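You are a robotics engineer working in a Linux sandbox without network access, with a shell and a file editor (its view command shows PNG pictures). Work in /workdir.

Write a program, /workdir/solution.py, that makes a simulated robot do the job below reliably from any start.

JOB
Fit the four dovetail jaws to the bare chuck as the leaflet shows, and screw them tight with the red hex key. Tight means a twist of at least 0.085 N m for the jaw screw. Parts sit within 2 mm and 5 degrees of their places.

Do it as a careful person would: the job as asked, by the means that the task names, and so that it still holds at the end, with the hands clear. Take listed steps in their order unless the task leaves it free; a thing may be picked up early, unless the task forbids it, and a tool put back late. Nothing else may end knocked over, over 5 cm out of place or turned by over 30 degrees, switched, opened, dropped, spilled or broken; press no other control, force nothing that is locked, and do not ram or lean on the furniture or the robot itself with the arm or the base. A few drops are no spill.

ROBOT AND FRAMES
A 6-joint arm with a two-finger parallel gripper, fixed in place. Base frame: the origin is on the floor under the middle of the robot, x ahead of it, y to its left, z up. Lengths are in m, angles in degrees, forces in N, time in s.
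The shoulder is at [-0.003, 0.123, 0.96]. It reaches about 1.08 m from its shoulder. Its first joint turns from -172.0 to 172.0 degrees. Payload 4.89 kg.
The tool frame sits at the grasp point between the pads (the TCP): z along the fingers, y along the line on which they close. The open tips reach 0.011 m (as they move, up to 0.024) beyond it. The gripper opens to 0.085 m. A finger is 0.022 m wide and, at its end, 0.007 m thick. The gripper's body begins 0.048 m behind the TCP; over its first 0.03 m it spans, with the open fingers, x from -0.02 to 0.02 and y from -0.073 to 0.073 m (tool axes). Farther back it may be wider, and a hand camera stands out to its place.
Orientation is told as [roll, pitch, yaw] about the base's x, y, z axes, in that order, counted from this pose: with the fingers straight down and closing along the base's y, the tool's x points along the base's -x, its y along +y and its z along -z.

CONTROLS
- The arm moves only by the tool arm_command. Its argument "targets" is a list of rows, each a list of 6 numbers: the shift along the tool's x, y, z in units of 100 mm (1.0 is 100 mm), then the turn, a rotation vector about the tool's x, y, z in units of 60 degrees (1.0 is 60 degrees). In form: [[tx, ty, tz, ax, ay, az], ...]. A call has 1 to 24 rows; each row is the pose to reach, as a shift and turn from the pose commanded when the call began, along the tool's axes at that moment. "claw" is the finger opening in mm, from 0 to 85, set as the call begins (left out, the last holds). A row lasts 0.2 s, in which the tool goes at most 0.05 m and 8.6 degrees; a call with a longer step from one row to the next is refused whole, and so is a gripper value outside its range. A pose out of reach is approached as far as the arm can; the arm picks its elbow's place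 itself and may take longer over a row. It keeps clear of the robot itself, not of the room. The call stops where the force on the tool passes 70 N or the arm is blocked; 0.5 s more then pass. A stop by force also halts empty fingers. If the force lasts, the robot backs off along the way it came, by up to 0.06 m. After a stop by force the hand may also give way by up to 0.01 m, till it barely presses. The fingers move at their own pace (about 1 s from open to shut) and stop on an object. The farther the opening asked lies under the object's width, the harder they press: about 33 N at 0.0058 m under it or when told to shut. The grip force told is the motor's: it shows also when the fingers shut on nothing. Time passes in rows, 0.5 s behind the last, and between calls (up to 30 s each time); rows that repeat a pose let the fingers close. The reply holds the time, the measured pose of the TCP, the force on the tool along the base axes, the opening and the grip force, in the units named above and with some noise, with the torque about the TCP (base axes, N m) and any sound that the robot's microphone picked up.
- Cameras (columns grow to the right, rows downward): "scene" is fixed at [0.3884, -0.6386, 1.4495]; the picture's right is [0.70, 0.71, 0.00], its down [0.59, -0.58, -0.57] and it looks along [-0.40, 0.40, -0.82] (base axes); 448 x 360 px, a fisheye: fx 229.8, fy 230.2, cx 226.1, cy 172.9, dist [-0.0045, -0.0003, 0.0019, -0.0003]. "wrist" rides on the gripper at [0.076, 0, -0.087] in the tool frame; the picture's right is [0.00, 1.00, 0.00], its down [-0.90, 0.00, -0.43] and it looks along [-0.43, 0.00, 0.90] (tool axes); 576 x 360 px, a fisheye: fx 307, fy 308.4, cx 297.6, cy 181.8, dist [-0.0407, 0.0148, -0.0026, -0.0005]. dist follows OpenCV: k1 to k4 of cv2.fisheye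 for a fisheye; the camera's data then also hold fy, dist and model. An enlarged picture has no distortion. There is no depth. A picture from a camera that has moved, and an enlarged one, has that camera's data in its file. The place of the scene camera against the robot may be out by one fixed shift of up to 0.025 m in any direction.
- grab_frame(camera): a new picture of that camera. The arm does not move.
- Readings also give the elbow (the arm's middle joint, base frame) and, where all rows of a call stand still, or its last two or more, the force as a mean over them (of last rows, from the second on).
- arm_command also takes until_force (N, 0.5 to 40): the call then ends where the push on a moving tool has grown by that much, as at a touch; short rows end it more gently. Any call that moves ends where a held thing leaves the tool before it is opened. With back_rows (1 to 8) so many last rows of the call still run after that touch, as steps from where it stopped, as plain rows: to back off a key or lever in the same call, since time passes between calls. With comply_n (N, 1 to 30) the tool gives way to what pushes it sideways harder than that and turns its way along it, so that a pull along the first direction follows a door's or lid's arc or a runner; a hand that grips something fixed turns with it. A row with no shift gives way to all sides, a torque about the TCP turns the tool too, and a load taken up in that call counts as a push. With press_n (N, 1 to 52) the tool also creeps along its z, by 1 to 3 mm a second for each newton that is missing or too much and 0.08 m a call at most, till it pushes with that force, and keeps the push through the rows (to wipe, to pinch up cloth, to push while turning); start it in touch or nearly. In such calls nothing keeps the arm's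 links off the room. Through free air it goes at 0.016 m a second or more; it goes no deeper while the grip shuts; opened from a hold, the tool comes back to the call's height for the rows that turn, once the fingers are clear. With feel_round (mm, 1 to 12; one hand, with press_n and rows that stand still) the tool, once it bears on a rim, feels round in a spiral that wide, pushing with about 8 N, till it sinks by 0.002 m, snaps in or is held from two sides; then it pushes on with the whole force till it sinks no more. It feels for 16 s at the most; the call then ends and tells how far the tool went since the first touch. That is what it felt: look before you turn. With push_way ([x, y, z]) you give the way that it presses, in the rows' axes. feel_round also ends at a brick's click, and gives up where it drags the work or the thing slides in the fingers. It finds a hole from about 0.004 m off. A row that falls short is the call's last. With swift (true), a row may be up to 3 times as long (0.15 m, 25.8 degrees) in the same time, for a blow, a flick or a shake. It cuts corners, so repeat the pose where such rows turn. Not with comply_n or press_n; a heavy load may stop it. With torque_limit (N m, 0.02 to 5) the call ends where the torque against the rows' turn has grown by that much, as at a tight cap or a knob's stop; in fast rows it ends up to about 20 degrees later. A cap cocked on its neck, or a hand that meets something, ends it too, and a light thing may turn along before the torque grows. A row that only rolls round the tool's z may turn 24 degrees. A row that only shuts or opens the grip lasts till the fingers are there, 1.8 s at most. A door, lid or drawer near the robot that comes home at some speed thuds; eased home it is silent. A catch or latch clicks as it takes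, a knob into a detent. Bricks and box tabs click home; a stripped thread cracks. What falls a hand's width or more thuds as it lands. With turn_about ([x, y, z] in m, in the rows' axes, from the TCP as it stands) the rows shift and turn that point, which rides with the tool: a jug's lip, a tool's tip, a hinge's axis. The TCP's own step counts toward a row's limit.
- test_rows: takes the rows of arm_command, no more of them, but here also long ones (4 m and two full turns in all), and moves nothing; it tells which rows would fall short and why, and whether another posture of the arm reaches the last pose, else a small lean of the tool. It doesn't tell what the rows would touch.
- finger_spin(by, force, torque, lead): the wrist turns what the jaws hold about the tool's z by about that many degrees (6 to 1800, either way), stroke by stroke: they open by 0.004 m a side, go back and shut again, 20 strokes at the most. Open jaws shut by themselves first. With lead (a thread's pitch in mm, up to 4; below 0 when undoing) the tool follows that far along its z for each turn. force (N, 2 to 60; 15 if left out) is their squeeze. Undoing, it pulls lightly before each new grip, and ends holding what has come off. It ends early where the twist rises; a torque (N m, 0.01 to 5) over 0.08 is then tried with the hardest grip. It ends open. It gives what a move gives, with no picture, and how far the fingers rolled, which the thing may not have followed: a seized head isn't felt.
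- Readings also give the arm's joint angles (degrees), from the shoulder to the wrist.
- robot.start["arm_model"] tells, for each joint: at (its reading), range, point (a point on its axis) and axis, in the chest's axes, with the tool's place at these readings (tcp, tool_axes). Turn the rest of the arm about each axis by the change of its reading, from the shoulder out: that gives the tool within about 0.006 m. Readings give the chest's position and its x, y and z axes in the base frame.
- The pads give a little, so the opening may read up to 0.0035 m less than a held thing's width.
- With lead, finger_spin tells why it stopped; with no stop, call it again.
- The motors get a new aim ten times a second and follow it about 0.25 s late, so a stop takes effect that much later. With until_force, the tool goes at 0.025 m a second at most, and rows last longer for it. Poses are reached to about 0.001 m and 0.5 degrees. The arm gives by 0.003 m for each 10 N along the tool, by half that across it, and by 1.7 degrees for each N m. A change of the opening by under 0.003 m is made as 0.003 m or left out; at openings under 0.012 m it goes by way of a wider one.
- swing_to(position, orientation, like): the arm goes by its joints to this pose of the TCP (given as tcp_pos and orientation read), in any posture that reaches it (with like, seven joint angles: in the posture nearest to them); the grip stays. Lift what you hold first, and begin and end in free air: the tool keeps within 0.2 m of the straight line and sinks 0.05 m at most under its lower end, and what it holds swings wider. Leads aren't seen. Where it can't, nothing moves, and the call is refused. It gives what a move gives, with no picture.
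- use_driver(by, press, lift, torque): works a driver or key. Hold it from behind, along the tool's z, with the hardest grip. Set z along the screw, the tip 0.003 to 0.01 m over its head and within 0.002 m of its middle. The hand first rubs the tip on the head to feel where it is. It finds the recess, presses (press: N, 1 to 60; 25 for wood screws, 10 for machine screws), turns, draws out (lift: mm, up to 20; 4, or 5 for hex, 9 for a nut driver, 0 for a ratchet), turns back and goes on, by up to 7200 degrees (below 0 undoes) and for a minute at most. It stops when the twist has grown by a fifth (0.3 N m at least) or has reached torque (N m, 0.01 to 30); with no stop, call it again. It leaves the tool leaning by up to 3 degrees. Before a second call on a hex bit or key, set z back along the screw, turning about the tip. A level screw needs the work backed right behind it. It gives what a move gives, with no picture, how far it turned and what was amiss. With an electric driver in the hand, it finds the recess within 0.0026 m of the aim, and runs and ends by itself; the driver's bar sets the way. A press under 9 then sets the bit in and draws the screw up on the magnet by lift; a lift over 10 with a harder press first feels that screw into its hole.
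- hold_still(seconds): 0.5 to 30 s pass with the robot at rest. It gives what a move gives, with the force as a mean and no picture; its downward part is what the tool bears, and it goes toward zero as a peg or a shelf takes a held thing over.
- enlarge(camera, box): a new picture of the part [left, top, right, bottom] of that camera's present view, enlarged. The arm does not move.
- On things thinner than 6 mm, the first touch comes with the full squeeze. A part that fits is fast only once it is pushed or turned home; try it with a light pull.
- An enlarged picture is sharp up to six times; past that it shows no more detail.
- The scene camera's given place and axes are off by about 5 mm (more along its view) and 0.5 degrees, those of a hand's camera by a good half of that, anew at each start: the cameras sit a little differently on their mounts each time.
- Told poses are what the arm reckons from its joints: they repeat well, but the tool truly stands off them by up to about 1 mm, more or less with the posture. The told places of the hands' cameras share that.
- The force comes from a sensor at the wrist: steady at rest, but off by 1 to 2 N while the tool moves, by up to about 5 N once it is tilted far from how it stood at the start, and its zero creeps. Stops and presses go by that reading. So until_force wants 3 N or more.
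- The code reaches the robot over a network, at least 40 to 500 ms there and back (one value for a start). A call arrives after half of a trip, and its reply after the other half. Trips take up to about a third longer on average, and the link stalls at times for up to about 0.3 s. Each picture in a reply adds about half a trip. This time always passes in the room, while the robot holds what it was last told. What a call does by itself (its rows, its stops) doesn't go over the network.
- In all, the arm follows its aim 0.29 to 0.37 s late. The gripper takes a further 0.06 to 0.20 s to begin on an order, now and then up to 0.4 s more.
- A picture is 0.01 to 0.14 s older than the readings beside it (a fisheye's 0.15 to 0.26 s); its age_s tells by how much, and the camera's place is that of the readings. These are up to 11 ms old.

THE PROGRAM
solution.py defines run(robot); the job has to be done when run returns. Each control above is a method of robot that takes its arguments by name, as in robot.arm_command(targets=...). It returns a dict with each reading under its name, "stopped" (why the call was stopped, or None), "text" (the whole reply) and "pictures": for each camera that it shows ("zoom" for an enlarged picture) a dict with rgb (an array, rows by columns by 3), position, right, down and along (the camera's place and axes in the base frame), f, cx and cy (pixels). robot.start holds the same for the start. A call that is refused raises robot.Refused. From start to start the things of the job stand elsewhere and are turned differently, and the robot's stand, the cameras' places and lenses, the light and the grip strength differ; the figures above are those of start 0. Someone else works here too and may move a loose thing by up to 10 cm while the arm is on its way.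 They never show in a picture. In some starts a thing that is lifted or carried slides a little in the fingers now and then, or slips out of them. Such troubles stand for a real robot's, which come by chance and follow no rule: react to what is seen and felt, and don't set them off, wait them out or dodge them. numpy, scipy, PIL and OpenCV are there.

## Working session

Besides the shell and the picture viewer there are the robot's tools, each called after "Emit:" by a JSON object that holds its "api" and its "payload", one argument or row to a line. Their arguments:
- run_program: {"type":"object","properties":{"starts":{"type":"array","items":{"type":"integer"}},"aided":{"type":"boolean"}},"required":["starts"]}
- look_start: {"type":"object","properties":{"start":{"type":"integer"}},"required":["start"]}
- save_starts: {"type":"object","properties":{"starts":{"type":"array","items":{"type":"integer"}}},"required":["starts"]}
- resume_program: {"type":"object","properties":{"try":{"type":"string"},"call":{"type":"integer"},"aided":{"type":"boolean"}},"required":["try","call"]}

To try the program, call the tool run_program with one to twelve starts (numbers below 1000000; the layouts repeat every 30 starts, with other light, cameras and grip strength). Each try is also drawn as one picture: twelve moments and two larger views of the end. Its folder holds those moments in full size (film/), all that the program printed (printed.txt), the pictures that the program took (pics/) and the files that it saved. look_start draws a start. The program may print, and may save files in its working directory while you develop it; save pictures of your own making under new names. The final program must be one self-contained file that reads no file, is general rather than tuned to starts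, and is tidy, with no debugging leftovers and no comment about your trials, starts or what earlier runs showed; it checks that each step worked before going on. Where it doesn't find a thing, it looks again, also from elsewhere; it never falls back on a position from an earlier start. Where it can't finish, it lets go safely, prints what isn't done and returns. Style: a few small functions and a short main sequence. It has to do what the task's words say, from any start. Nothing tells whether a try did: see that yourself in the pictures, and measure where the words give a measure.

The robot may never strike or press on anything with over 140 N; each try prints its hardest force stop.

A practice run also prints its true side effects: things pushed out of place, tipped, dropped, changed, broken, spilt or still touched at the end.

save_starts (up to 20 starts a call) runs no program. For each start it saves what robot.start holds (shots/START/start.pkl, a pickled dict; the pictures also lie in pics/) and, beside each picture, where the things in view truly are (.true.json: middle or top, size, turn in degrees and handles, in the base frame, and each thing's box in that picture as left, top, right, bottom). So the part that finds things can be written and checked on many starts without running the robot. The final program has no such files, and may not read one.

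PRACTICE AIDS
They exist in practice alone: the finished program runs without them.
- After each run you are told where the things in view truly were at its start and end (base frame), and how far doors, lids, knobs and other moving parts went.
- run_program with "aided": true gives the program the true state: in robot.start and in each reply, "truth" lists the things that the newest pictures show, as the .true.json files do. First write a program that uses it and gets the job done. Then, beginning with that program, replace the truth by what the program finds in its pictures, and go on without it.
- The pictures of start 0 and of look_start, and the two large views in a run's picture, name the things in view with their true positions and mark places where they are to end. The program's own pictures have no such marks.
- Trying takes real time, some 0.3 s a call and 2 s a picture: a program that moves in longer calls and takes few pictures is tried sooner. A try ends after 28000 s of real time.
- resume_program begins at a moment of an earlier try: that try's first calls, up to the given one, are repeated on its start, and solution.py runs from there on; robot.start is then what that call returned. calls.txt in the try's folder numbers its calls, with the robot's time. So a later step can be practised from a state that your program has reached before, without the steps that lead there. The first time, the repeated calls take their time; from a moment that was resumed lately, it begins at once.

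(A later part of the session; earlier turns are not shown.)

View /workdir/my/v.png

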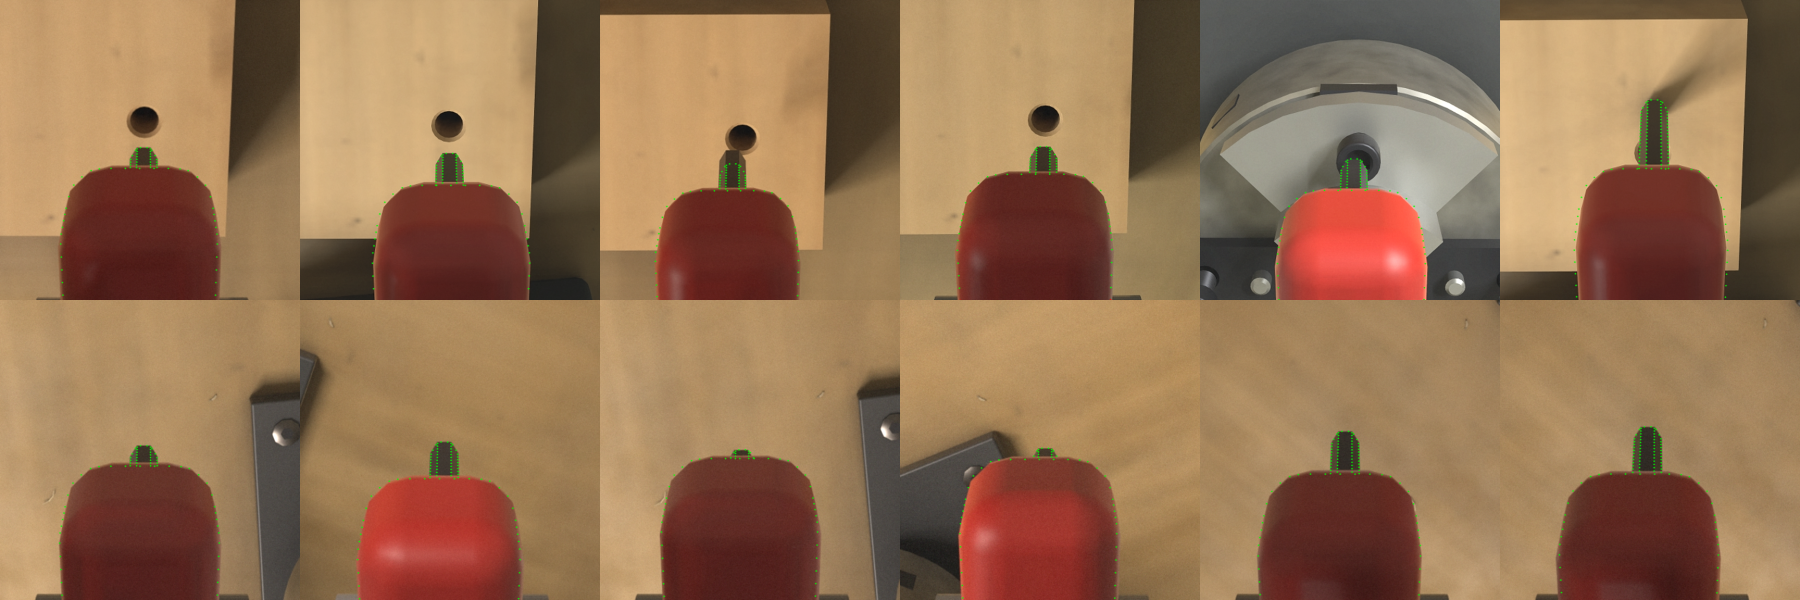

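```bash
cd /workdir && ls && cat mk.sh && wc -l src/*.py && cat src/a_vision.py
```

```text
mk.sh
my
pics
runs
shots
solution.py
src
src_v1
src_v2
start0
#!/bin/bash
cd /workdir; cat src/a_vision.py src/b_job.py src/z_debug.py $1 > solution.py; python3 -c "import ast;ast.parse(open('solution.py').read())"
  246 src/a_vision.py
  518 src/b_job.py
   53 src/z_debug.py
  817 total
"""Fits the four dovetail jaws to the chuck, sets their screws and tightens them with the red hex key.

Poses are 4 x 4 matrices in the base frame; lengths are in m and angles in degrees.
"""
import itertools
from collections import namedtuple

import cv2
import numpy as np
from numpy.linalg import inv, norm
from scipy.ndimage import gaussian_filter1d
from scipy.optimize import least_squares
from scipy.spatial.transform import Rotation
from scipy.stats import theilslopes

MM = 0.001
BENCH_Z, SLIDE_Z, RACKED_SCREW_Z, RACKED_KEY_Z = 0.740, 0.818, 0.783, 0.850   # heights of top faces
CAMERA = (0.076, 0, -0.087)                                                   # in the tool frame
DOWN = np.diag([-1.0, 1, -1, 1])                                              # fingers straight down
LOOK = 0.11                                                                   # a last look is taken from this far back
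Fit = namedtuple("Fit", "pose share camera_error")
Grasp = namedtuple("Grasp", "pose opening width lean")


class Mishap(Exception):
    """A step did not go as it should."""


# ---------------------------------------------------------------- geometry

def pose(x=0.0, y=0.0, z=0.0, roll=0.0, pitch=0.0, yaw=0.0):
    result = np.eye(4)
    result[:3, :3] = Rotation.from_euler("xyz", [roll, pitch, yaw], degrees=True).as_matrix()
    result[:3, 3] = x, y, z
    return result


def placed(frame, points):
    return np.asarray(points) @ frame[:3, :3].T + frame[:3, 3]


def unit(vectors):
    return vectors / norm(vectors, axis=-1, keepdims=True)


def heading(vector):
    return np.degrees(np.arctan2(vector[1], vector[0]))


def wrapped(angle, period=360):
    return (angle + period / 2) % period - period / 2


def gap(a, b):
    return norm(a[:2, 3] - b[:2, 3])


def square(half, step):
    """A flat grid of points round the origin."""
    ticks = np.arange(-round(half / step), round(half / step) + 1) * step
    return np.stack(np.meshgrid(ticks, ticks, [0.0], indexing="ij"), -1)[:, :, 0]


# ---------------------------------------------------------------- shapes

class Solid:
    """A shape made of lofts, each a row of convex rings of corners (mm). It keeps its triangles
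    and points along its edges, with each edge's direction and the normals of its two faces."""

    def __init__(self, *lofts, spacing=1.5):
        triangles, samples = [], []
        for loft in lofts:
            corners = np.reshape(loft, (-1, 3)) * MM
            rings = np.arange(len(corners)).reshape(len(loft), -1)
            walls = [[a[i - 1], a[i], b[i], b[i - 1]] for a, b in zip(rings, rings[1:]) for i in range(len(a))]
            normals = {}
            for face in [rings[0][::-1], rings[-1], *walls]:
                normal = unit(np.cross(corners[face], np.roll(corners[face], -1, 0)).sum(0))
                normals.update({edge: normal for edge in zip(face, np.roll(face, -1))})
                triangles += [corners[[face[0], *pair]] for pair in zip(face[1:], face[2:])]
            for a, b in (edge for edge in normals if edge[0] < edge[1]):
                way = corners[b] - corners[a]
                count = max(1, round(norm(way) / MM / spacing))
                samples += [(corners[a] + way * (i + 0.5) / count, unit(way), normals[a, b], normals[b, a]) for i in range(count)]
        self.triangles, self.samples = np.array(triangles), np.array(samples)
        self.corners = np.unique(self.triangles.reshape(-1, 3), axis=0)
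        self.middle = (self.corners.min(0) + self.corners.max(0)) / 2

    def edges(self, eye, creases):
        """The edge points in sight from the eye, their directions, and the way across them and outward."""
        points, ways, left, right = np.moveaxis(self.samples, 1, 0)
        facing = np.sign(np.sum(left * (eye - points), 1))
        shown = (facing * np.sum(right * (eye - points), 1) < 0) | creases & (np.sum(left * right, 1) < 0.7)
        points, ways = points[shown], (ways * facing[:, None])[shown]
        weights = (points - eye) @ inv(self.triangles - eye + 1e-9 * np.eye(3))
        shown = ~((weights > 1e-6).all(2) & (weights.sum(2) > 1.002)).any(0) & (norm(np.cross(ways, unit(eye - points)), axis=1) > 0.3)
        return points[shown], ways[shown], unit(np.cross(ways, eye - points))[shown]

    def shadow(self, place, sight, step, size):
        """Its silhouette on a square grid in the plane z = 0, seen along that line of sight."""
        points = placed(place, self.triangles)
        flat = (points - points[..., 2:] * sight / sight[2])[..., 1::-1] / step + size // 2
        picture = np.zeros((size, size), np.uint8)
        for triangle in np.int32(flat * 16):
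            cv2.fillConvexPoly(picture, triangle, 1, shift=4)
        return picture


def ring(radius, z, x=0.0, angles=range(0, 360, 20)):
    return [(x + radius * np.cos(a), radius * np.sin(a), z) for a in np.radians(angles)]


def prism(corners, bottom, top):
    return [[(x, y, z) for x, y, *_ in corners] for z in (bottom, top)]


def handle_loft():
    """A bar of 71 x 16 x 16 mm with rounded edges."""
    corners = np.array(ring(1, 0, 0, [quarter + angle for quarter in range(0, 360, 90) for angle in (1, 30, 60, 89)]))[:, :2]
    return [[(side * (31.5 + 4.1 * np.sin(bend)), y, z - 8) for y, z in 3.9 * np.sign(corners) + 4.1 * np.cos(bend) * corners]
            for side in (-1, 1) for bend in np.radians((0, 30, 60, 85)[::side])]


# A jaw's origin lies under it, on the axis of the chuck that it is fitted to; x points outward.
# The origins of the chuck, a screw and the key lie in the middle of their tops.
SLIDES = Solid(*(placed(pose(yaw=yaw), loft) for yaw in (0, 90, 180, 270) for loft in (
    prism([(13, -9), (46, -9), (46, 9), (13, 9)], -5, 0), [ring(2.7, 0.05, 39, range(0, 360, 45))])), [ring(11, -5)], spacing=3)
SPAN = np.linspace(-43, 43, 9)
JAW = Solid(prism(ring(47.1, 0, 2.8, SPAN) + ring(17, 0, 2.8, (43, -43)), 3, 11.5),
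            *(prism([(19, 9.5 * side), (47.6, 9.5 * side), (38, 27.6 * side)], 0, 3) for side in (1, -1)),
            np.swapaxes([ring(radius, z, 2.8, SPAN) for radius, z in ((22.6, 11.5), (27.2, 11.5), (27.6, 27.5), (18.3, 27.5))], 0, 1),
            *([ring(radius, z, x, range(0, 360, 30))] for radius, z, x in ((3.25, 11.55, 39), (3.7, 2.95, 39), (3.7, 2.95, 25))))
SCREW = Solid([ring(radius, z) for radius, z in ((2.4, -18), (2.95, -17.3), (2.95, -6), (4.85, -6), (4.85, -0.6), (4.3, 0))], spacing=1)
KEY = Solid(handle_loft(), [ring(5.1, -38), ring(8, -16)], prism(ring(2.8, 0, 0, range(30, 390, 60)), -106, -38))


# ---------------------------------------------------------------- seeing

# Weights on the logarithms of red, green and blue.
DARK, GREY, RED = np.array([-0.33, -0.34, -0.33]), np.array([-1.0, 0, 1]), np.array([1.0, -1, 0])


class View:
    """A picture of the wrist camera; error is how the camera truly sits on its mount."""

    def __init__(self, picture, tool, opening, error):
        self.lens, self.tool, self.opening = picture, tool, opening
        self.image = np.log(cv2.GaussianBlur(picture["rgb"].astype(np.float32), (0, 0), 0.8) + 10)
        self.told = np.eye(4)
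        self.told[:3] = np.array([picture[key] for key in ("right", "down", "along", "position")]).T
        self.pose = self.mounted(error)

    def mounted(self, error):
        mount = self.tool @ pose(*CAMERA)
        return mount @ error @ inv(mount) @ self.told

    def unhidden(self, points):
        """Which of these points lie in the picture and not behind the hand."""
        u, v = pixels(self.lens, placed(inv(self.pose), points))
        height, width = self.image.shape[:2]
        x, y, z = np.moveaxis(placed(inv(self.tool), points) - CAMERA, -1, 0) / MM
        x, z = np.maximum(-x, 1e-3), np.maximum(z, 1e-3)
        tips = np.interp(self.opening, (20, 40, 85), (113, 111, 100))
        enters, leaves = 63 / x, np.minimum(np.minimum(88 / x, tips / z), 1)
        hidden = (enters < leaves) & (abs(y) * leaves > self.opening / 2 + 0.6) | (z < 0.8 * x)
        return (u > 0) & (u < width - 1) & (v > 0) & (v < height - 1) & ~hidden

    def colours(self, points):
        """Log colours at a 2-D array of points."""
        u, v = pixels(self.lens, placed(inv(self.pose), points))
        return cv2.remap(self.image, np.float32(u), np.float32(v), cv2.INTER_LINEAR, None, cv2.BORDER_REPLICATE)


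def pixels(lens, points):
    x, y, z = np.moveaxis(points, -1, 0)
    scale = 1 / np.maximum(z, 1e-6)
    if lens.get("model") == "fisheye":
        radius = np.hypot(x, y) + 1e-9
        angle = np.arctan2(radius, z)
        scale = angle * np.polyval([*lens["dist"][::-1], 1], angle ** 2) / radius
    return lens["cx"] + lens["f"] * x * scale, lens["cy"] + lens.get("fy", lens["f"]) * y * scale


def spot(view, frame, half, step, solid, colour, places, margin=0.01, count=1):
    """Slides a solid's silhouettes, in each of these places, over the frame's plane.
    Gives the best matches as (correlation, pose)."""
    grid, sight = square(half, step), -placed(inv(frame), view.pose[:3, 3])
    image, seen = np.float32(view.colours(placed(frame, grid)) @ colour), np.float32(view.unhidden(placed(frame, grid)))
    size, scores = 2 * round((np.ptp(solid.corners, axis=0).max() * 0.7 + margin) / step) + 1, []
    for place in places:
        inside = solid.shadow(place, sight, step, size)
        mask = np.float32(cv2.distanceTransform(1 - inside, cv2.DIST_L2, 3) * step < margin)
        mask /= mask.sum()
        share = np.sum(mask * inside)
        mean, power, cover, match = (cv2.filter2D(layer, -1, np.float32(kernel)) for layer, kernel in (
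            (image, mask), (image ** 2, mask), (seen, mask), (image, mask * (inside - share) / np.sqrt(share - share ** 2))))
        scores.append(match / np.sqrt(abs(power - mean ** 2) + 0.06 ** 2) * (cover > 0.9))
    best, found = np.max(scores, 0), []
    for _ in range(count):
        at = np.unravel_index(best.argmax(), best.shape)
        found.append((best[at], frame @ pose(*grid[at]) @ places[np.argmax([score[at] for score in scores])]))
        best[norm(grid - grid[at], axis=-1) < 0.035] = 0
    return found


def trace(view, thing, solid, colour, reach):
    """Searches across a solid's edges. Gives their points and directions, the camera's rays to the
    edges found, and how many were looked for. With a colour, only the silhouette counts."""
    points, ways, normals = solid.edges(placed(inv(thing), view.pose[:3, 3]), colour is None)
    across = np.arange(-reach, reach, 0.05 * MM)
    lines = placed(thing, points[:, None] + across[:, None] * normals[:, None])
    slope = gaussian_filter1d(view.colours(lines), 2.5, axis=1, order=1) * 8
    strength = norm(slope @ np.transpose([DARK, 1.5 * GREY, RED]), axis=2) if colour is None else -slope @ colour
    at = (strength * np.exp(-0.5 * (across / reach) ** 2)).argmax(1)
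    seen = view.unhidden(placed(thing, points))
    good = seen & (strength.max(1) > 0.04)
    return points[good], ways[good], placed(inv(view.pose), lines[np.arange(len(at)), at][good]), seen.sum()


def refine(views, solid, colour, guess, slack, reaches=(2.5, 1.5, 1, 0.8)):
    """Fits a solid to the pictures. Slack: how far it may be off (x, y, z in mm, then its three angles) and,
    with six more, the camera. Gives the pose, the share of its edges that were found and the camera's error."""
    slack = np.pad(slack, (0, 12 - len(slack))) * np.tile([MM, MM, MM, 1, 1, 1], 2)

    def state(free):
        values = slack.copy()
        values[slack > 0] *= free
        error = pose(*values[6:])
        for view in views if slack[6] else ():
            view.pose = view.mounted(error)
        return guess @ pose(*solid.middle) @ pose(*values[:6]) @ pose(*-solid.middle), error

    def misses(free):
        thing, result = state(free)[0], []
        for view, (points, ways, rays, _) in zip(views, found):
            camera = inv(thing) @ view.pose
            result.append(np.sum((points - camera[:3, 3]) * unit(np.cross(rays @ camera[:3, :3].T, ways)), 1) / MM)
        return np.concatenate(result)

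    free = np.zeros(np.count_nonzero(slack))
    for reach in reaches:
        thing = state(free)[0]
        found = [trace(view, thing, solid, colour, reach * MM) for view in views]
        free = least_squares(lambda f: np.append(reach / 2 * np.arctan(misses(f) * 2 / reach), f), free, xtol=1e-3, ftol=1e-3).x
    thing, error = state(free)
    return Fit(thing, np.sum(abs(misses(free)) < 0.35) / max(10, sum(result[3] for result in found)), error)
```

```bash
cd /workdir && cat src/b_job.py
```

```text
def read_jaw(view, near):
    """The jaw that stands on the bench near that place, or None."""
    fits = []
    for start in range(0, 360, 90):
        _, guess = spot(view, pose(*near[:2], BENCH_Z + 0.012), 0.06, 0.0015, jaw_pattern, GREY,
                        range(start, start + 90, 6))[0]
        fits.append(refine([view], JAW, None, guess @ pose(-0.0335, 0, -0.012), (5, 5, 0, 0, 0, 10), (4, 3, 2, 1.5, 1, 0.8)))
    jaw, share, _ = max(fits, key=lambda fit: fit[1])
    dbg("read_jaw", [round(f[1], 2) for f in fits], jaw)  #D
    return jaw if share > 0.55 else None


def middle(jaw):
    return placed(jaw, (0.0335, 0, 0.013))


# ---------------------------------------------------------------- moving

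def posture(tool):
    """The arm's heading, the angle of its last joint and its stretch from shoulder to wrist."""
    wrist = placed(tool, (0, 0, -0.242)) - (0.06, 0, 0.96)
    swing = heading(wrist) - np.degrees(np.arcsin(0.133 / max(0.133, norm(wrist[:2]))))
    side = pose(yaw=swing)[:3, 1]
    outward = np.cross(tool[:3, 2], side)
    stretch = norm(wrist - 0.133 * side - 0.1 * outward / norm(outward))
    return swing, heading((-outward @ tool[:3, 0], outward @ tool[:3, 1])), stretch


def raised(frame, height):
    return pose(z=height) @ frame


class Hand:
    def __init__(self, robot):
        self.robot, self.camera_error = robot, np.eye(4)
        self.note(robot.start)
        self.first = self.look()

    def note(self, reply):
        self.pose = pose(*reply["tcp_pos"], *reply["orientation"]) @ DOWN
        self.width, self.force = reply["grip_width"] / MM, norm(reply["wrist_force"])
        return reply

    def send(self, steps, **options):
        rows = [[*step[:3, 3] * 10, *Rotation.from_matrix(step[:3, :3]).as_rotvec(degrees=True) / 60] for step in steps]
        return self.note(self.robot.arm_command(targets=np.array(rows).tolist(), **options))["stopped"]

    def path(self, goal):
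        """Steps along the straight line to the goal that turn the way the last joint can go."""
        (swing, twist, _), (end_swing, end_twist, _) = posture(self.pose), posture(goal)
        turn, shift = end_twist - end_swing - twist + swing, inv(self.pose) @ goal
        lean = Rotation.from_matrix((shift @ pose(yaw=-turn))[:3, :3]).as_rotvec()
        count = int(max(norm(shift[:3, 3]) / 0.04, (abs(turn) + np.degrees(norm(lean))) / 8)) + 1
        for share in np.arange(1, count + 1) / count:
            step = pose(*shift[:3, 3] * share, yaw=turn * share)
            step[:3, :3] = Rotation.from_rotvec(lean * share).as_matrix() @ step[:3, :3]
            yield step

    def move(self, goal, within=0.004, **options):
        """Goes to the goal through free air."""
        for _ in range(4):
            steps = list(self.path(goal))[:20]
            stopped = self.send(steps + steps[-1:], **options)
            if stopped or self.force > 10:
                raise Mishap(stopped or "the hand met something")
            if distance(self.pose, goal) < within:
                return
        raise Mishap("the arm fell short")

    def shift(self, goal, depth, **options):
        """Without turning, brings the point so far along the fingers to where the goal would have it."""
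        way = placed(inv(self.pose) @ goal, (0, 0, depth)) - (0, 0, depth)
        count = int(norm(way) / 0.02) + 1
        return self.send([pose(*way * min(1, row / count)) for row in range(1, count + 2)], **options)

    def aim(self, goal, depth=0.03, **options):
        """Goes to the goal as exactly as the arm can."""
        self.move(goal, **options)
        for _ in range(3):
            if norm(placed(goal, (0, 0, depth)) - placed(self.pose, (0, 0, depth))) > 0.25 * MM:
                self.shift(goal, depth)

    def touch(self, goal, force=4, depth=0.03):
        """Goes gently towards the goal; tells whether something was in the way."""
        return bool(self.shift(goal, depth, until_force=force))

    def lift(self, height):
        stopped = self.shift(raised(self.pose, height), 0)
        if stopped:
            raise Mishap(stopped)

    def press(self, force, **options):
        return self.send([np.eye(4)] * 4, press_n=force, **options)

    def grip(self, opening):
        self.send([np.eye(4)], claw=opening)

    def look(self, at=None, half=0.05):
        """The whole picture, or an enlargement of what lies within half of a point."""
        if at is None:
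            return View(self.robot.grab_frame(camera="wrist")["pictures"]["wrist"], self.pose, self.camera_error)
        start = self.first
        point = placed(inv(start.told) @ start.tool @ inv(self.pose), at[:3])
        reach = np.clip(half / norm(point) * start.lens["f"], 48, 180)
        u, v = np.clip(pixels(start.lens, point), reach, np.array(start.image.shape[1::-1]) - reach)
        frame = [int(u - reach), int(v - reach), int(u + reach), int(v + reach)]
        return View(self.robot.enlarge(camera="wrist", box=frame)["pictures"]["zoom"], self.pose, self.camera_error)


def distance(a, b):
    """How far apart two poses are, at the worst of a few points 0.05 m from the origin."""
    points = np.vstack([np.zeros(3), 0.05 * np.eye(3)])
    return norm(placed(a, points) - placed(b, points), axis=1).max()


# ---------------------------------------------------------------- the workplace

def find_chuck(hand):
    """Looks round from above for the cross of dark slides; x points away from the robot."""
    x, y, _ = hand.pose[:3, 3]
    for ahead, yaw in itertools.product((0, 0.15), (0, 35, -35, 70, -70)):
        hand.move(pose(x + ahead, y, 1.15, yaw=yaw) @ DOWN, claw=85)
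        for score, guess in spot(hand.look(), pose(x, y, SLIDE_Z), 0.9, 0.003, cross_pattern, DARK, range(0, 90, 6), 2):
            if score > 0.66:
                view = hand.look(guess[:3, 3], 0.08)
                _, guess = spot(view, guess, 0.06, 0.001, cross_pattern, DARK, range(-6, 7, 2))[0]
                chuck, share, _ = refine([view], SLIDES, DARK, guess, (5, 5, 0, 0, 0, 3), (4, 2.5, 1.5, 1))
                dbg("find_chuck", score, share, chuck)  #D
                if share > 0.55:
                    return chuck @ pose(yaw=90 * round((heading(chuck[:, 3]) - heading(chuck[:, 0])) / 90))
    raise Mishap("the chuck is not to be seen")


def calibrate(hand, chuck):
    """Measures the chuck, and with it how the camera sits on the hand, from five sides."""
    views = []
    for x, y, z, yaw in ((-0.04, 0.06, 0.15, 0), (-0.04, -0.06, 0.15, 0), (0, 0, 0.06, 0), (0, 0, 0.06, -90), (0, 0, 0.06, 90)):
        hand.move(chuck @ pose(x, y, z, yaw=yaw) @ DOWN)
        views.append(hand.look(chuck[:3, 3], 0.07))
        if len(views) == 1:
            chuck = spot(views[0], chuck, 0.06, 0.001, cross_pattern, DARK, range(-4, 5))[0][1]
    chuck, share, error = refine(views, SLIDES, DARK, chuck, (5, 5, 0, 0, 0, 3, 3, 3, 4, 0.4, 0.4, 0.4), (9, 6, 4, 2.5, 1.5, 1, 0.8))
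    dbg("calibrate", share, chuck, error)  #D
    if share < 0.6:
        raise Mishap("the chuck could not be measured")
    hand.camera_error = error
    return chuck


class Bench:
    """What stands round the chuck. Its frame lies on the floor under the chuck."""

    def __init__(self, hand, chuck):
        self.hand, self.frame = hand, raised(chuck, -SLIDE_Z)
        self.jaws, self.key = [], None
        self.left, self.leaflet = 0.2, (0, 0.2)

    def overview(self, x, y=0.03):
        self.travel(self.frame @ pose(x, y, 1.10) @ DOWN)
        if self.hand.width < 80:
            self.hand.grip(85)
        return self.hand.look()

    def measure_limits(self, view):
        """Finds the bench's edge by the wall, and the foot of the leaflet."""
        grid = square(0.34, 0.004)
        x, y = grid[:, 0, 0], grid[0, :, 1]
        colours, seen = view.from_above(raised(self.frame, BENCH_Z), grid)
        wood = abs(colours @ GREY - np.median((colours @ GREY)[seen])) < 0.25
        self.left = y[np.cumsum(wood[abs(x) < 0.12].mean(0) - 0.5).argmax()]
        feet = x[np.cumsum(wood[:, abs(y) < 0.1] - 0.2, 0).argmax(0)]
        self.leaflet = theilslopes(feet, y[abs(y) < 0.1])[:2]
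        dbg("limits", self.left, self.leaflet)  #D

    def find_jaws(self, view):
        """Adds the loose jaws that this overview shows."""
        for score, guess in spot(view, self.frame @ pose(-0.04, 0.04, BENCH_Z + 0.013), 0.3, 0.003, jaw_pattern, GREY,
                                 range(0, 360, 15), 10):
            x, y, _ = placed(inv(self.frame), guess[:3, 3])
            free = (abs(x) > 0.065 or abs(y) > 0.085) and x < np.polyval(self.leaflet, y) - 0.005 and y < self.left
            if score > 0.5 and free and all(norm(middle(jaw) - guess[:3, 3]) > 0.025 for jaw in self.jaws):
                jaw = read_jaw(self.hand.look(guess[:3, 3]), guess[:3, 3])
                if jaw is not None and all(norm(middle(jaw) - middle(other)) > 0.02 for other in self.jaws):
                    self.jaws.append(jaw)

    def find_key(self, view):
        score, guess = spot(view, raised(self.frame, RACKED_KEY_Z - 0.005), 0.33, 0.003, handle_pattern, RED, range(0, 180, 6))[0]
        if score > 0.6:
            key = read_key(self.hand.look(guess[:3, 3], 0.06), guess[:3, 3])
            if key is not None:
                self.key = key @ pose(yaw=180 * (key[:3, 1] @ self.frame[:3, 0] > 0))     # y points along the rack

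    def survey(self, jaws):
        """Looks from more and more places until the key and so many loose jaws are found."""
        self.jaws, self.key = [], None
        for index, place in enumerate(((0, 0.03), (-0.18, 0.03), (-0.1, 0.14), (0, -0.12), (-0.2, -0.1))):
            view = self.overview(*place)
            if index == 0:
                self.measure_limits(view)
            if self.key is None:
                self.find_key(view)
            if len(self.jaws) < jaws:
                self.find_jaws(view)
            if len(self.jaws) >= jaws and self.key is not None:
                return

    def clearance(self, centres, radii, but=None):
        """The least distance of some balls from the wall, the leaflet and the things on the bench."""
        posts = [(self.frame, 0, 0, 0.053, 0.843), (self.frame, 0, 0, 0.093, 0.752)]
        for jaw in self.jaws:
            if jaw is not but:
                posts += [(jaw, 0.035, 0, 0.033, 0.751), (jaw, 0.024, 0.009, 0.011, 0.767), (jaw, 0.024, -0.009, 0.011, 0.767)]
        if self.key is not None and self.key is not but:
            posts += [(self.key, x, 0, 0.014, RACKED_KEY_Z) for x in (-0.024, 0, 0.024)]
            posts += [(self.key, 0, y, 0.034, 0.775) for y in np.arange(0, 0.21, 0.025)]
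        x, y, z = placed(inv(self.frame), centres).T
        gaps = [self.left + 0.02 - y, np.polyval(self.leaflet, y) + 0.36 * (z - BENCH_Z) - x]
        gaps += [np.maximum(norm(centres[:, :2] - placed(frame, (px, py, 0))[:2], axis=1) - radius, z - top)
                 for frame, px, py, radius, top in posts]
        return np.min(np.array(gaps) - radii)

    def awkwardness(self, tool, opening, but=None):
        """0 for a pose with room to spare, growing as it nears a limit; infinite past one."""
        balls = [(0, 0, -75, 38), (0, 0, -120, 40), (0, 0, -170, 45), (0, 0, -240, 60), (76, 0, -100, 30), (40, 0, -110, 30)]
        for side in (-1, 1):
            balls += [(x, side * (opening / 2 + 3.5), 19, 5) for x in (-7, 7)] + [(0, side * 45, -55, 22)]
            balls += [(0, side * (opening / 2 + 8), -2, 12), (0, side * (opening / 2 + 18), -25, 16)]
        balls = np.array(balls) * MM
        room = min(self.clearance(placed(at, balls[:, :3]), balls[:, 3], but) for at in (tool, tool @ pose(z=-LOOK)))
        _, twist, stretch = posture(tool)
        spare = 0.812 - max(stretch, posture(raised(tool, 0.05))[2], posture(raised(tool, 0.11))[2] - 0.005)
        if room < 0 or spare < 0 or abs(twist) > 160:
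            return np.inf
        return 10 * max(0, 1 - room / 0.015) ** 2 + 5 * max(0, 1 - spare / 0.015) ** 2 + abs(twist) / 300

    def inward(self, tool, height):
        """The nearest place above this pose where the hand can turn freely."""
        x, y, z = placed(inv(self.frame), tool[:3, 3])
        x, y = min(x, np.polyval(self.leaflet, y) - 0.07), min(y, self.left - 0.1)
        result = tool.copy()
        result[:3, 3] = placed(self.frame, (x, y, max(z, height)))
        result[:2, 3] *= min(1, 0.9 / norm(result[:2, 3]))
        return result

    def travel(self, goal, height=0.905, **options):
        """Goes up, across at this height at least, and down to the goal."""
        here = self.hand.pose
        for stop in (raised(here, max(0, height - here[2, 3])), self.inward(here, height), self.inward(goal, height),
                     raised(goal, max(0, height - goal[2, 3]))):
            if min(distance(stop, self.hand.pose), distance(stop, goal)) > 0.008:
                self.hand.move(stop, 0.02)
        self.hand.move(goal, **options)


def read_key(view, near):
    _, guess = spot(view, pose(*near[:2], RACKED_KEY_Z - 0.006), 0.06, 0.001, handle_pattern, RED, range(0, 180, 4))[0]
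    key, share, _ = refine([view], HANDLE, RED, raised(guess, 0.006), (5, 5, 0, 0, 0, 5), (4, 2.5, 1.5, 1))
    dbg("read_key", share, key)  #D
    return key if share > 0.5 else None


# ---------------------------------------------------------------- jaws

def jaw_grasps():
    """Tool poses on a jaw, with the opening, the width held and the lean: across its wall or by the wall's ends."""
    for (turn, opening, width), lean in itertools.product(((90, 24, 12.7), (-90, 24, 12.7), (0, 50, 37), (180, 50, 37)),
                                                          (0, -8, 8, -16, 16, -24, 24, -32, 32)):
        tips = pose(0.0238, 0, 0.0145 + 0.011 * np.sin(np.radians(abs(lean))), yaw=turn) @ DOWN @ pose(pitch=lean)
        yield Grasp(tips @ pose(z=-0.0243), opening, width, lean)


def fits_directly(grasp, seat):
    return grasp.lean == 0 and grasp.opening == 24 and abs(posture(seat @ grasp.pose)[1]) < 150


def plan_jaw(bench, seat, jaws):
    """The easiest jaw to take, the grasp on it and what that costs."""
    return min(((bench.awkwardness(jaw @ grasp.pose, grasp.opening, jaw) + abs(grasp.lean) / 8 + grasp.opening / 24
                 + 3 * (not fits_directly(grasp, seat)), jaw, grasp) for jaw in jaws for grasp in jaw_grasps()),
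               key=lambda plan: plan[0])


def take_jaw(hand, bench, seat):
    """Lifts a loose jaw; gives the grasp and the jaw's pose in the hand."""
    if not bench.jaws:
        raise Mishap("no loose jaw is to be seen")
    cost, jaw, grasp = plan_jaw(bench, seat, bench.jaws)
    dbg("plan", cost, jaw, grasp.opening, grasp.lean, posture(jaw @ grasp.pose))  #D
    if cost == np.inf:
        raise Mishap("no jaw can be reached")
    hand.grip(grasp.opening + 15)
    bench.travel(jaw @ grasp.pose @ pose(z=-LOOK))
    bench.jaws = [other for other in bench.jaws if other is not jaw]
    seen = read_jaw(hand.look(middle(jaw)), middle(jaw))
    if seen is None or distance(seen, jaw) > 0.01:
        raise Mishap("the jaw is not where it was")
    hand.aim(seen @ grasp.pose @ pose(z=-0.025), claw=grasp.opening)
    if hand.touch(seen @ grasp.pose, 8):
        raise Mishap("the fingers met something")
    hand.grip(0)
    if abs(hand.width - grasp.width) > 3.5:
        raise Mishap("the fingers did not close on the jaw")
    held = inv(hand.pose) @ seen
    hand.lift(0.1)
    return grasp, held


def held_jaw(hand, held):
    """Measures a jaw in the fingers by the edges that they leave in sight."""
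    x, y, _ = placed(held, JAW[:, :3]).T
    shape = JAW[(x > 0.013) | (abs(y) < 0.005)]
    view = hand.look(middle(hand.pose @ held), 0.045)
    jaw, share, _ = max((refine([view], shape, None, hand.pose @ held @ pose(yaw=yaw), (2, 3, 1, 1, 0.5, 5)) for yaw in (0, -4, 4)),
                        key=lambda fit: fit[1])
    dbg("held_jaw", share, inv(held) @ inv(hand.pose) @ jaw, jaw)  #D
    return inv(hand.pose) @ jaw if share > 0.5 else None


def park_jaw(hand, bench, seat, grasp, held):
    """Sets the held jaw down on a free patch of the bench, turned so that it can be fitted from there."""
    options = []
    for x, y, turn in itertools.product(np.arange(-0.2, 0.13, 0.04), np.arange(-0.08, 0.17, 0.04), (0, -60, 60)):
        jaw = bench.frame @ pose(x, y, BENCH_Z, yaw=heading((inv(bench.frame) @ seat)[:, 0]) + turn) @ pose(-0.0335)
        room = bench.clearance(middle(jaw)[None] - (0, 0, 0.01), 0.035)
        if room > 0.01:
            options.append((bench.awkwardness(jaw @ inv(held), grasp.opening) + abs(turn) / 100 - 50 * min(room, 0.04), jaw))
    _, jaw = min(options, key=lambda option: option[0])
    bench.travel(raised(jaw @ inv(held), 0.025))
    hand.touch(raised(jaw @ inv(held), -0.006))
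    hand.grip(grasp.opening)
    hand.lift(0.06)
    bench.jaws.append(jaw)


def seat_jaw(hand, bench, seat, held):
    """Lowers the held jaw onto its slide and pin and presses it home; tells whether it went down."""
    bench.travel(raised(seat @ inv(held), 0.04))
    for _ in range(3):
        held = held_jaw(hand, held)
        if held is None:
            return False
        home = seat @ inv(held)
        hand.move(raised(home, 0.032))
        if hand.touch(raised(home, 0.008)):
            dbg("early touch", inv(home) @ hand.pose)  #D
        else:
            hand.aim(raised(home, 0.008))
            hand.touch(raised(home, -0.003))
            dbg("touch", inv(home) @ hand.pose)  #D
            if hand.pose[2, 3] > home[2, 3] + 1.5 * MM:
                hand.press(12, feel_round=3)
                dbg("felt", inv(home) @ hand.pose)  #D
            hand.press(15)
            dbg("pressed", inv(home) @ hand.pose)  #D
            if hand.pose[2, 3] < home[2, 3] + 1.5 * MM:
                return True
        hand.lift(home[2, 3] + 0.04 - hand.pose[2, 3])
    return False


def seated_jaw(hand, seat):
    """The jaw as it lies in this seat, or None."""
    view = hand.look(middle(seat))
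    jaw, share, _ = refine([view], JAW, None, seat, (2, 2, 3, 3, 3, 3))
    dbg("seated", share, inv(seat) @ jaw)  #D
    if share > 0.5 and distance(jaw, seat) < 2.5 * MM:
        return refine([view], JAW, None, seat, (2, 2, 0, 0, 0, 2))[0]


def fit_jaw(hand, bench, seat):
    grasp, held = take_jaw(hand, bench, seat)
    if not fits_directly(grasp, seat):
        park_jaw(hand, bench, seat, grasp, held)
        grasp, held = take_jaw(hand, bench, seat)
    measured = held_jaw(hand, held)
    held = held if measured is None else measured
    if not fits_directly(grasp, seat) or not seat_jaw(hand, bench, seat, held):
        park_jaw(hand, bench, seat, grasp, held)
        raise Mishap("the jaw did not go down")
    hand.grip(20)
    hand.lift(0.07)
    if seated_jaw(hand, seat) is None:
        dbg("NOT SEATED")  #D


# ---------------------------------------------------------------- screws

def read_screw(view, guess, reach, slack):
    score, guess = spot(view, raised(guess, -0.002), reach + 0.009, 0.0005, head_pattern, DARK)[0]
    screw, share, _ = refine([view], HEAD, DARK, raised(guess, 0.002), slack, (2, 1.2, 0.8))
    dbg("read_screw", score, share, screw)  #D
    return screw if score > 0.6 and share > 0.5 else None


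def held_screw(hand, held):
    """Measures a screw in the fingers by its head and its tip."""
    guess = hand.pose @ held
    facing = SCREW[:, 4:] @ placed(inv(held), CAMERA)[:2] > 0
    shape = SCREW[(abs(SCREW[:, 5]) < 0.75) & (facing | (SCREW[:, 2] > -0.01))]
    screw, share, _ = refine([hand.look(guess[:3, 3], 0.025)], shape, DARK, guess, (2, 1, 0.5, 0, 2), (2, 1.2, 0.8))
    dbg("held_screw", share, inv(held) @ inv(hand.pose) @ screw)  #D
    return inv(hand.pose) @ screw if share > 0.6 else None


def screw_grasp(seat):
    """The pads sit outward of the screw, to pass the jaw's wall, and so does the camera where the wrist allows."""
    grasps = [pose(0.005, 0, 0.019, yaw=turn) @ DOWN for turn in (180, 0)]
    return grasps[int(abs(posture(seat @ grasps[0])[1]) > 150)]


def set_screw(hand, bench, seat, index):
    grasp = screw_grasp(seat)
    bench.travel(seat @ pose(0.040, 0, 0.08) @ grasp, claw=50)
    jaw = seated_jaw(hand, seat)
    if jaw is None:
        raise Mishap("the jaw is not in its seat")
    hole = jaw @ pose(0.040, 0, 0.011)
    dbg("hole", inv(seat) @ hole)  #D
    guess = bench.key @ pose(0, 0.0535 + 0.046 * (3 - index), RACKED_SCREW_Z - RACKED_KEY_Z, yaw=90 + 180 * (grasp[0, 0] < 0))
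    hand.grip(20)
    bench.travel(guess @ grasp @ pose(z=-0.06))
    screw = read_screw(hand.look(guess[:3, 3], 0.025), guess, 0.012, (3, 3))
    if screw is None:
        raise Mishap("the screw is not where it was")
    hand.aim(screw @ grasp @ pose(z=-0.012))
    if hand.touch(screw @ grasp, 8):
        raise Mishap("the fingers met something")
    hand.grip(0)
    if abs(hand.width - 9.7) > 2:
        raise Mishap("the fingers did not close on the screw")
    held = inv(hand.pose) @ screw
    held[1, 3] = 0
    hand.lift(0.025)
    measured = held_screw(hand, held)
    held = held if measured is None else measured
    bench.travel(raised(hole, 0.045) @ inv(held))
    held_screw(hand, held)  #D
    entry = raised(hole, 0.018) @ inv(held)
    hand.aim(raised(entry, 0.003), 0.037)
    hand.look(placed(hand.pose, held[:3, 3]), 0.025)  #D
    hand.touch(raised(entry, -0.011), 3, 0.037)
    dbg("touch", inv(entry) @ hand.pose)  #D
    if hand.pose[2, 3] > entry[2, 3] - 0.006:
        hand.press(5, feel_round=2.5)
        dbg("felt", inv(entry) @ hand.pose)  #D
    hand.grip(17)
    hand.lift(0.03)
    read_screw(hand.look(hole[:3, 3], 0.025), raised(hole, 0.010), 0.004, (2, 2, 2))
    return hole


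# ---------------------------------------------------------------- key

def take_key(hand, bench):
    grasps = [pose(z=-0.008, yaw=turn) @ DOWN @ pose(roll=lean) for turn in (0, 180) for lean in (0, -2, 2, -4, 4, -6, 6, -8, 8)]
    costs = [bench.awkwardness(bench.key @ grasp, 30, bench.key) + 40 * np.arccos(-grasp[2, 2]) for grasp in grasps]
    grasp = grasps[np.argmin(costs)]
    dbg("key plan", np.array(costs), posture(bench.key @ grasp))  #D
    hand.grip(45)
    bench.travel(bench.key @ grasp @ pose(z=-0.07), 0.92)
    key = read_key(hand.look(bench.key[:3, 3], 0.06), bench.key[:3, 3])
    if key is None:
        raise Mishap("the key is not where it was")
    bench.key = key = key @ pose(yaw=180 * (key[:3, 0] @ bench.key[:3, 0] < 0))
    hand.aim(key @ grasp @ pose(z=-0.04), claw=30)
    if hand.touch(key @ grasp, 8):
        raise Mishap("the fingers met something")
    hand.grip(0)
    if abs(hand.width - 15.6) > 2.5:
        raise Mishap("the fingers did not close on the key")
    home = hand.pose
    hand.lift(0.05)
    return home


# ---------------------------------------------------------------- the job

def run(robot):
    hand = Hand(robot)
    chuck = calibrate(hand, find_chuck(hand))
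    bench = Bench(hand, chuck)
    seats = [chuck @ pose(yaw=yaw) @ pose(-0.001, 0, -0.003) for yaw in (-90, 90, 0, 180)]
    bench.survey(4)
    for index, seat in enumerate(seats):
        for _ in range(3):
            try:
                fit_jaw(hand, bench, seat)
                break
            except Mishap as mishap:
                print("jaw", index, mishap)
                dbg("MISHAP", mishap)  #D
                hand.look()  #D
                if hand.width < 5:
                    hand.grip(24)
                bench.survey(4 - index)
        else:
            return
    bench.survey(0)
    holes = []
    for index, seat in enumerate(seats):
        try:
            holes.append(set_screw(hand, bench, seat, index))
        except Mishap as mishap:
            print("screw", index, mishap)
            dbg("MISHAP", mishap)  #D
            hand.look()  #D
            bench.survey(0)
    bench.overview(-0.1)
    import pickle; pickle.dump(dict(call=_T[1], chuck=chuck, error=hand.camera_error, key=bench.key, left=bench.left, leaflet=bench.leaflet, holes=holes), open("state.pkl", "wb"))  #D
    home = take_key(hand, bench)
    hand.look(placed(hand.pose, (0, 0, 0.1)), 0.02)  #D
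    hand.touch(raised(home, -0.002), 4, 0.1)
    dbg("key back", inv(home) @ hand.pose)  #D
    hand.grip(30)
    hand.move(hand.pose @ pose(z=-0.05), 0.02)
    bench.overview(-0.1)
```

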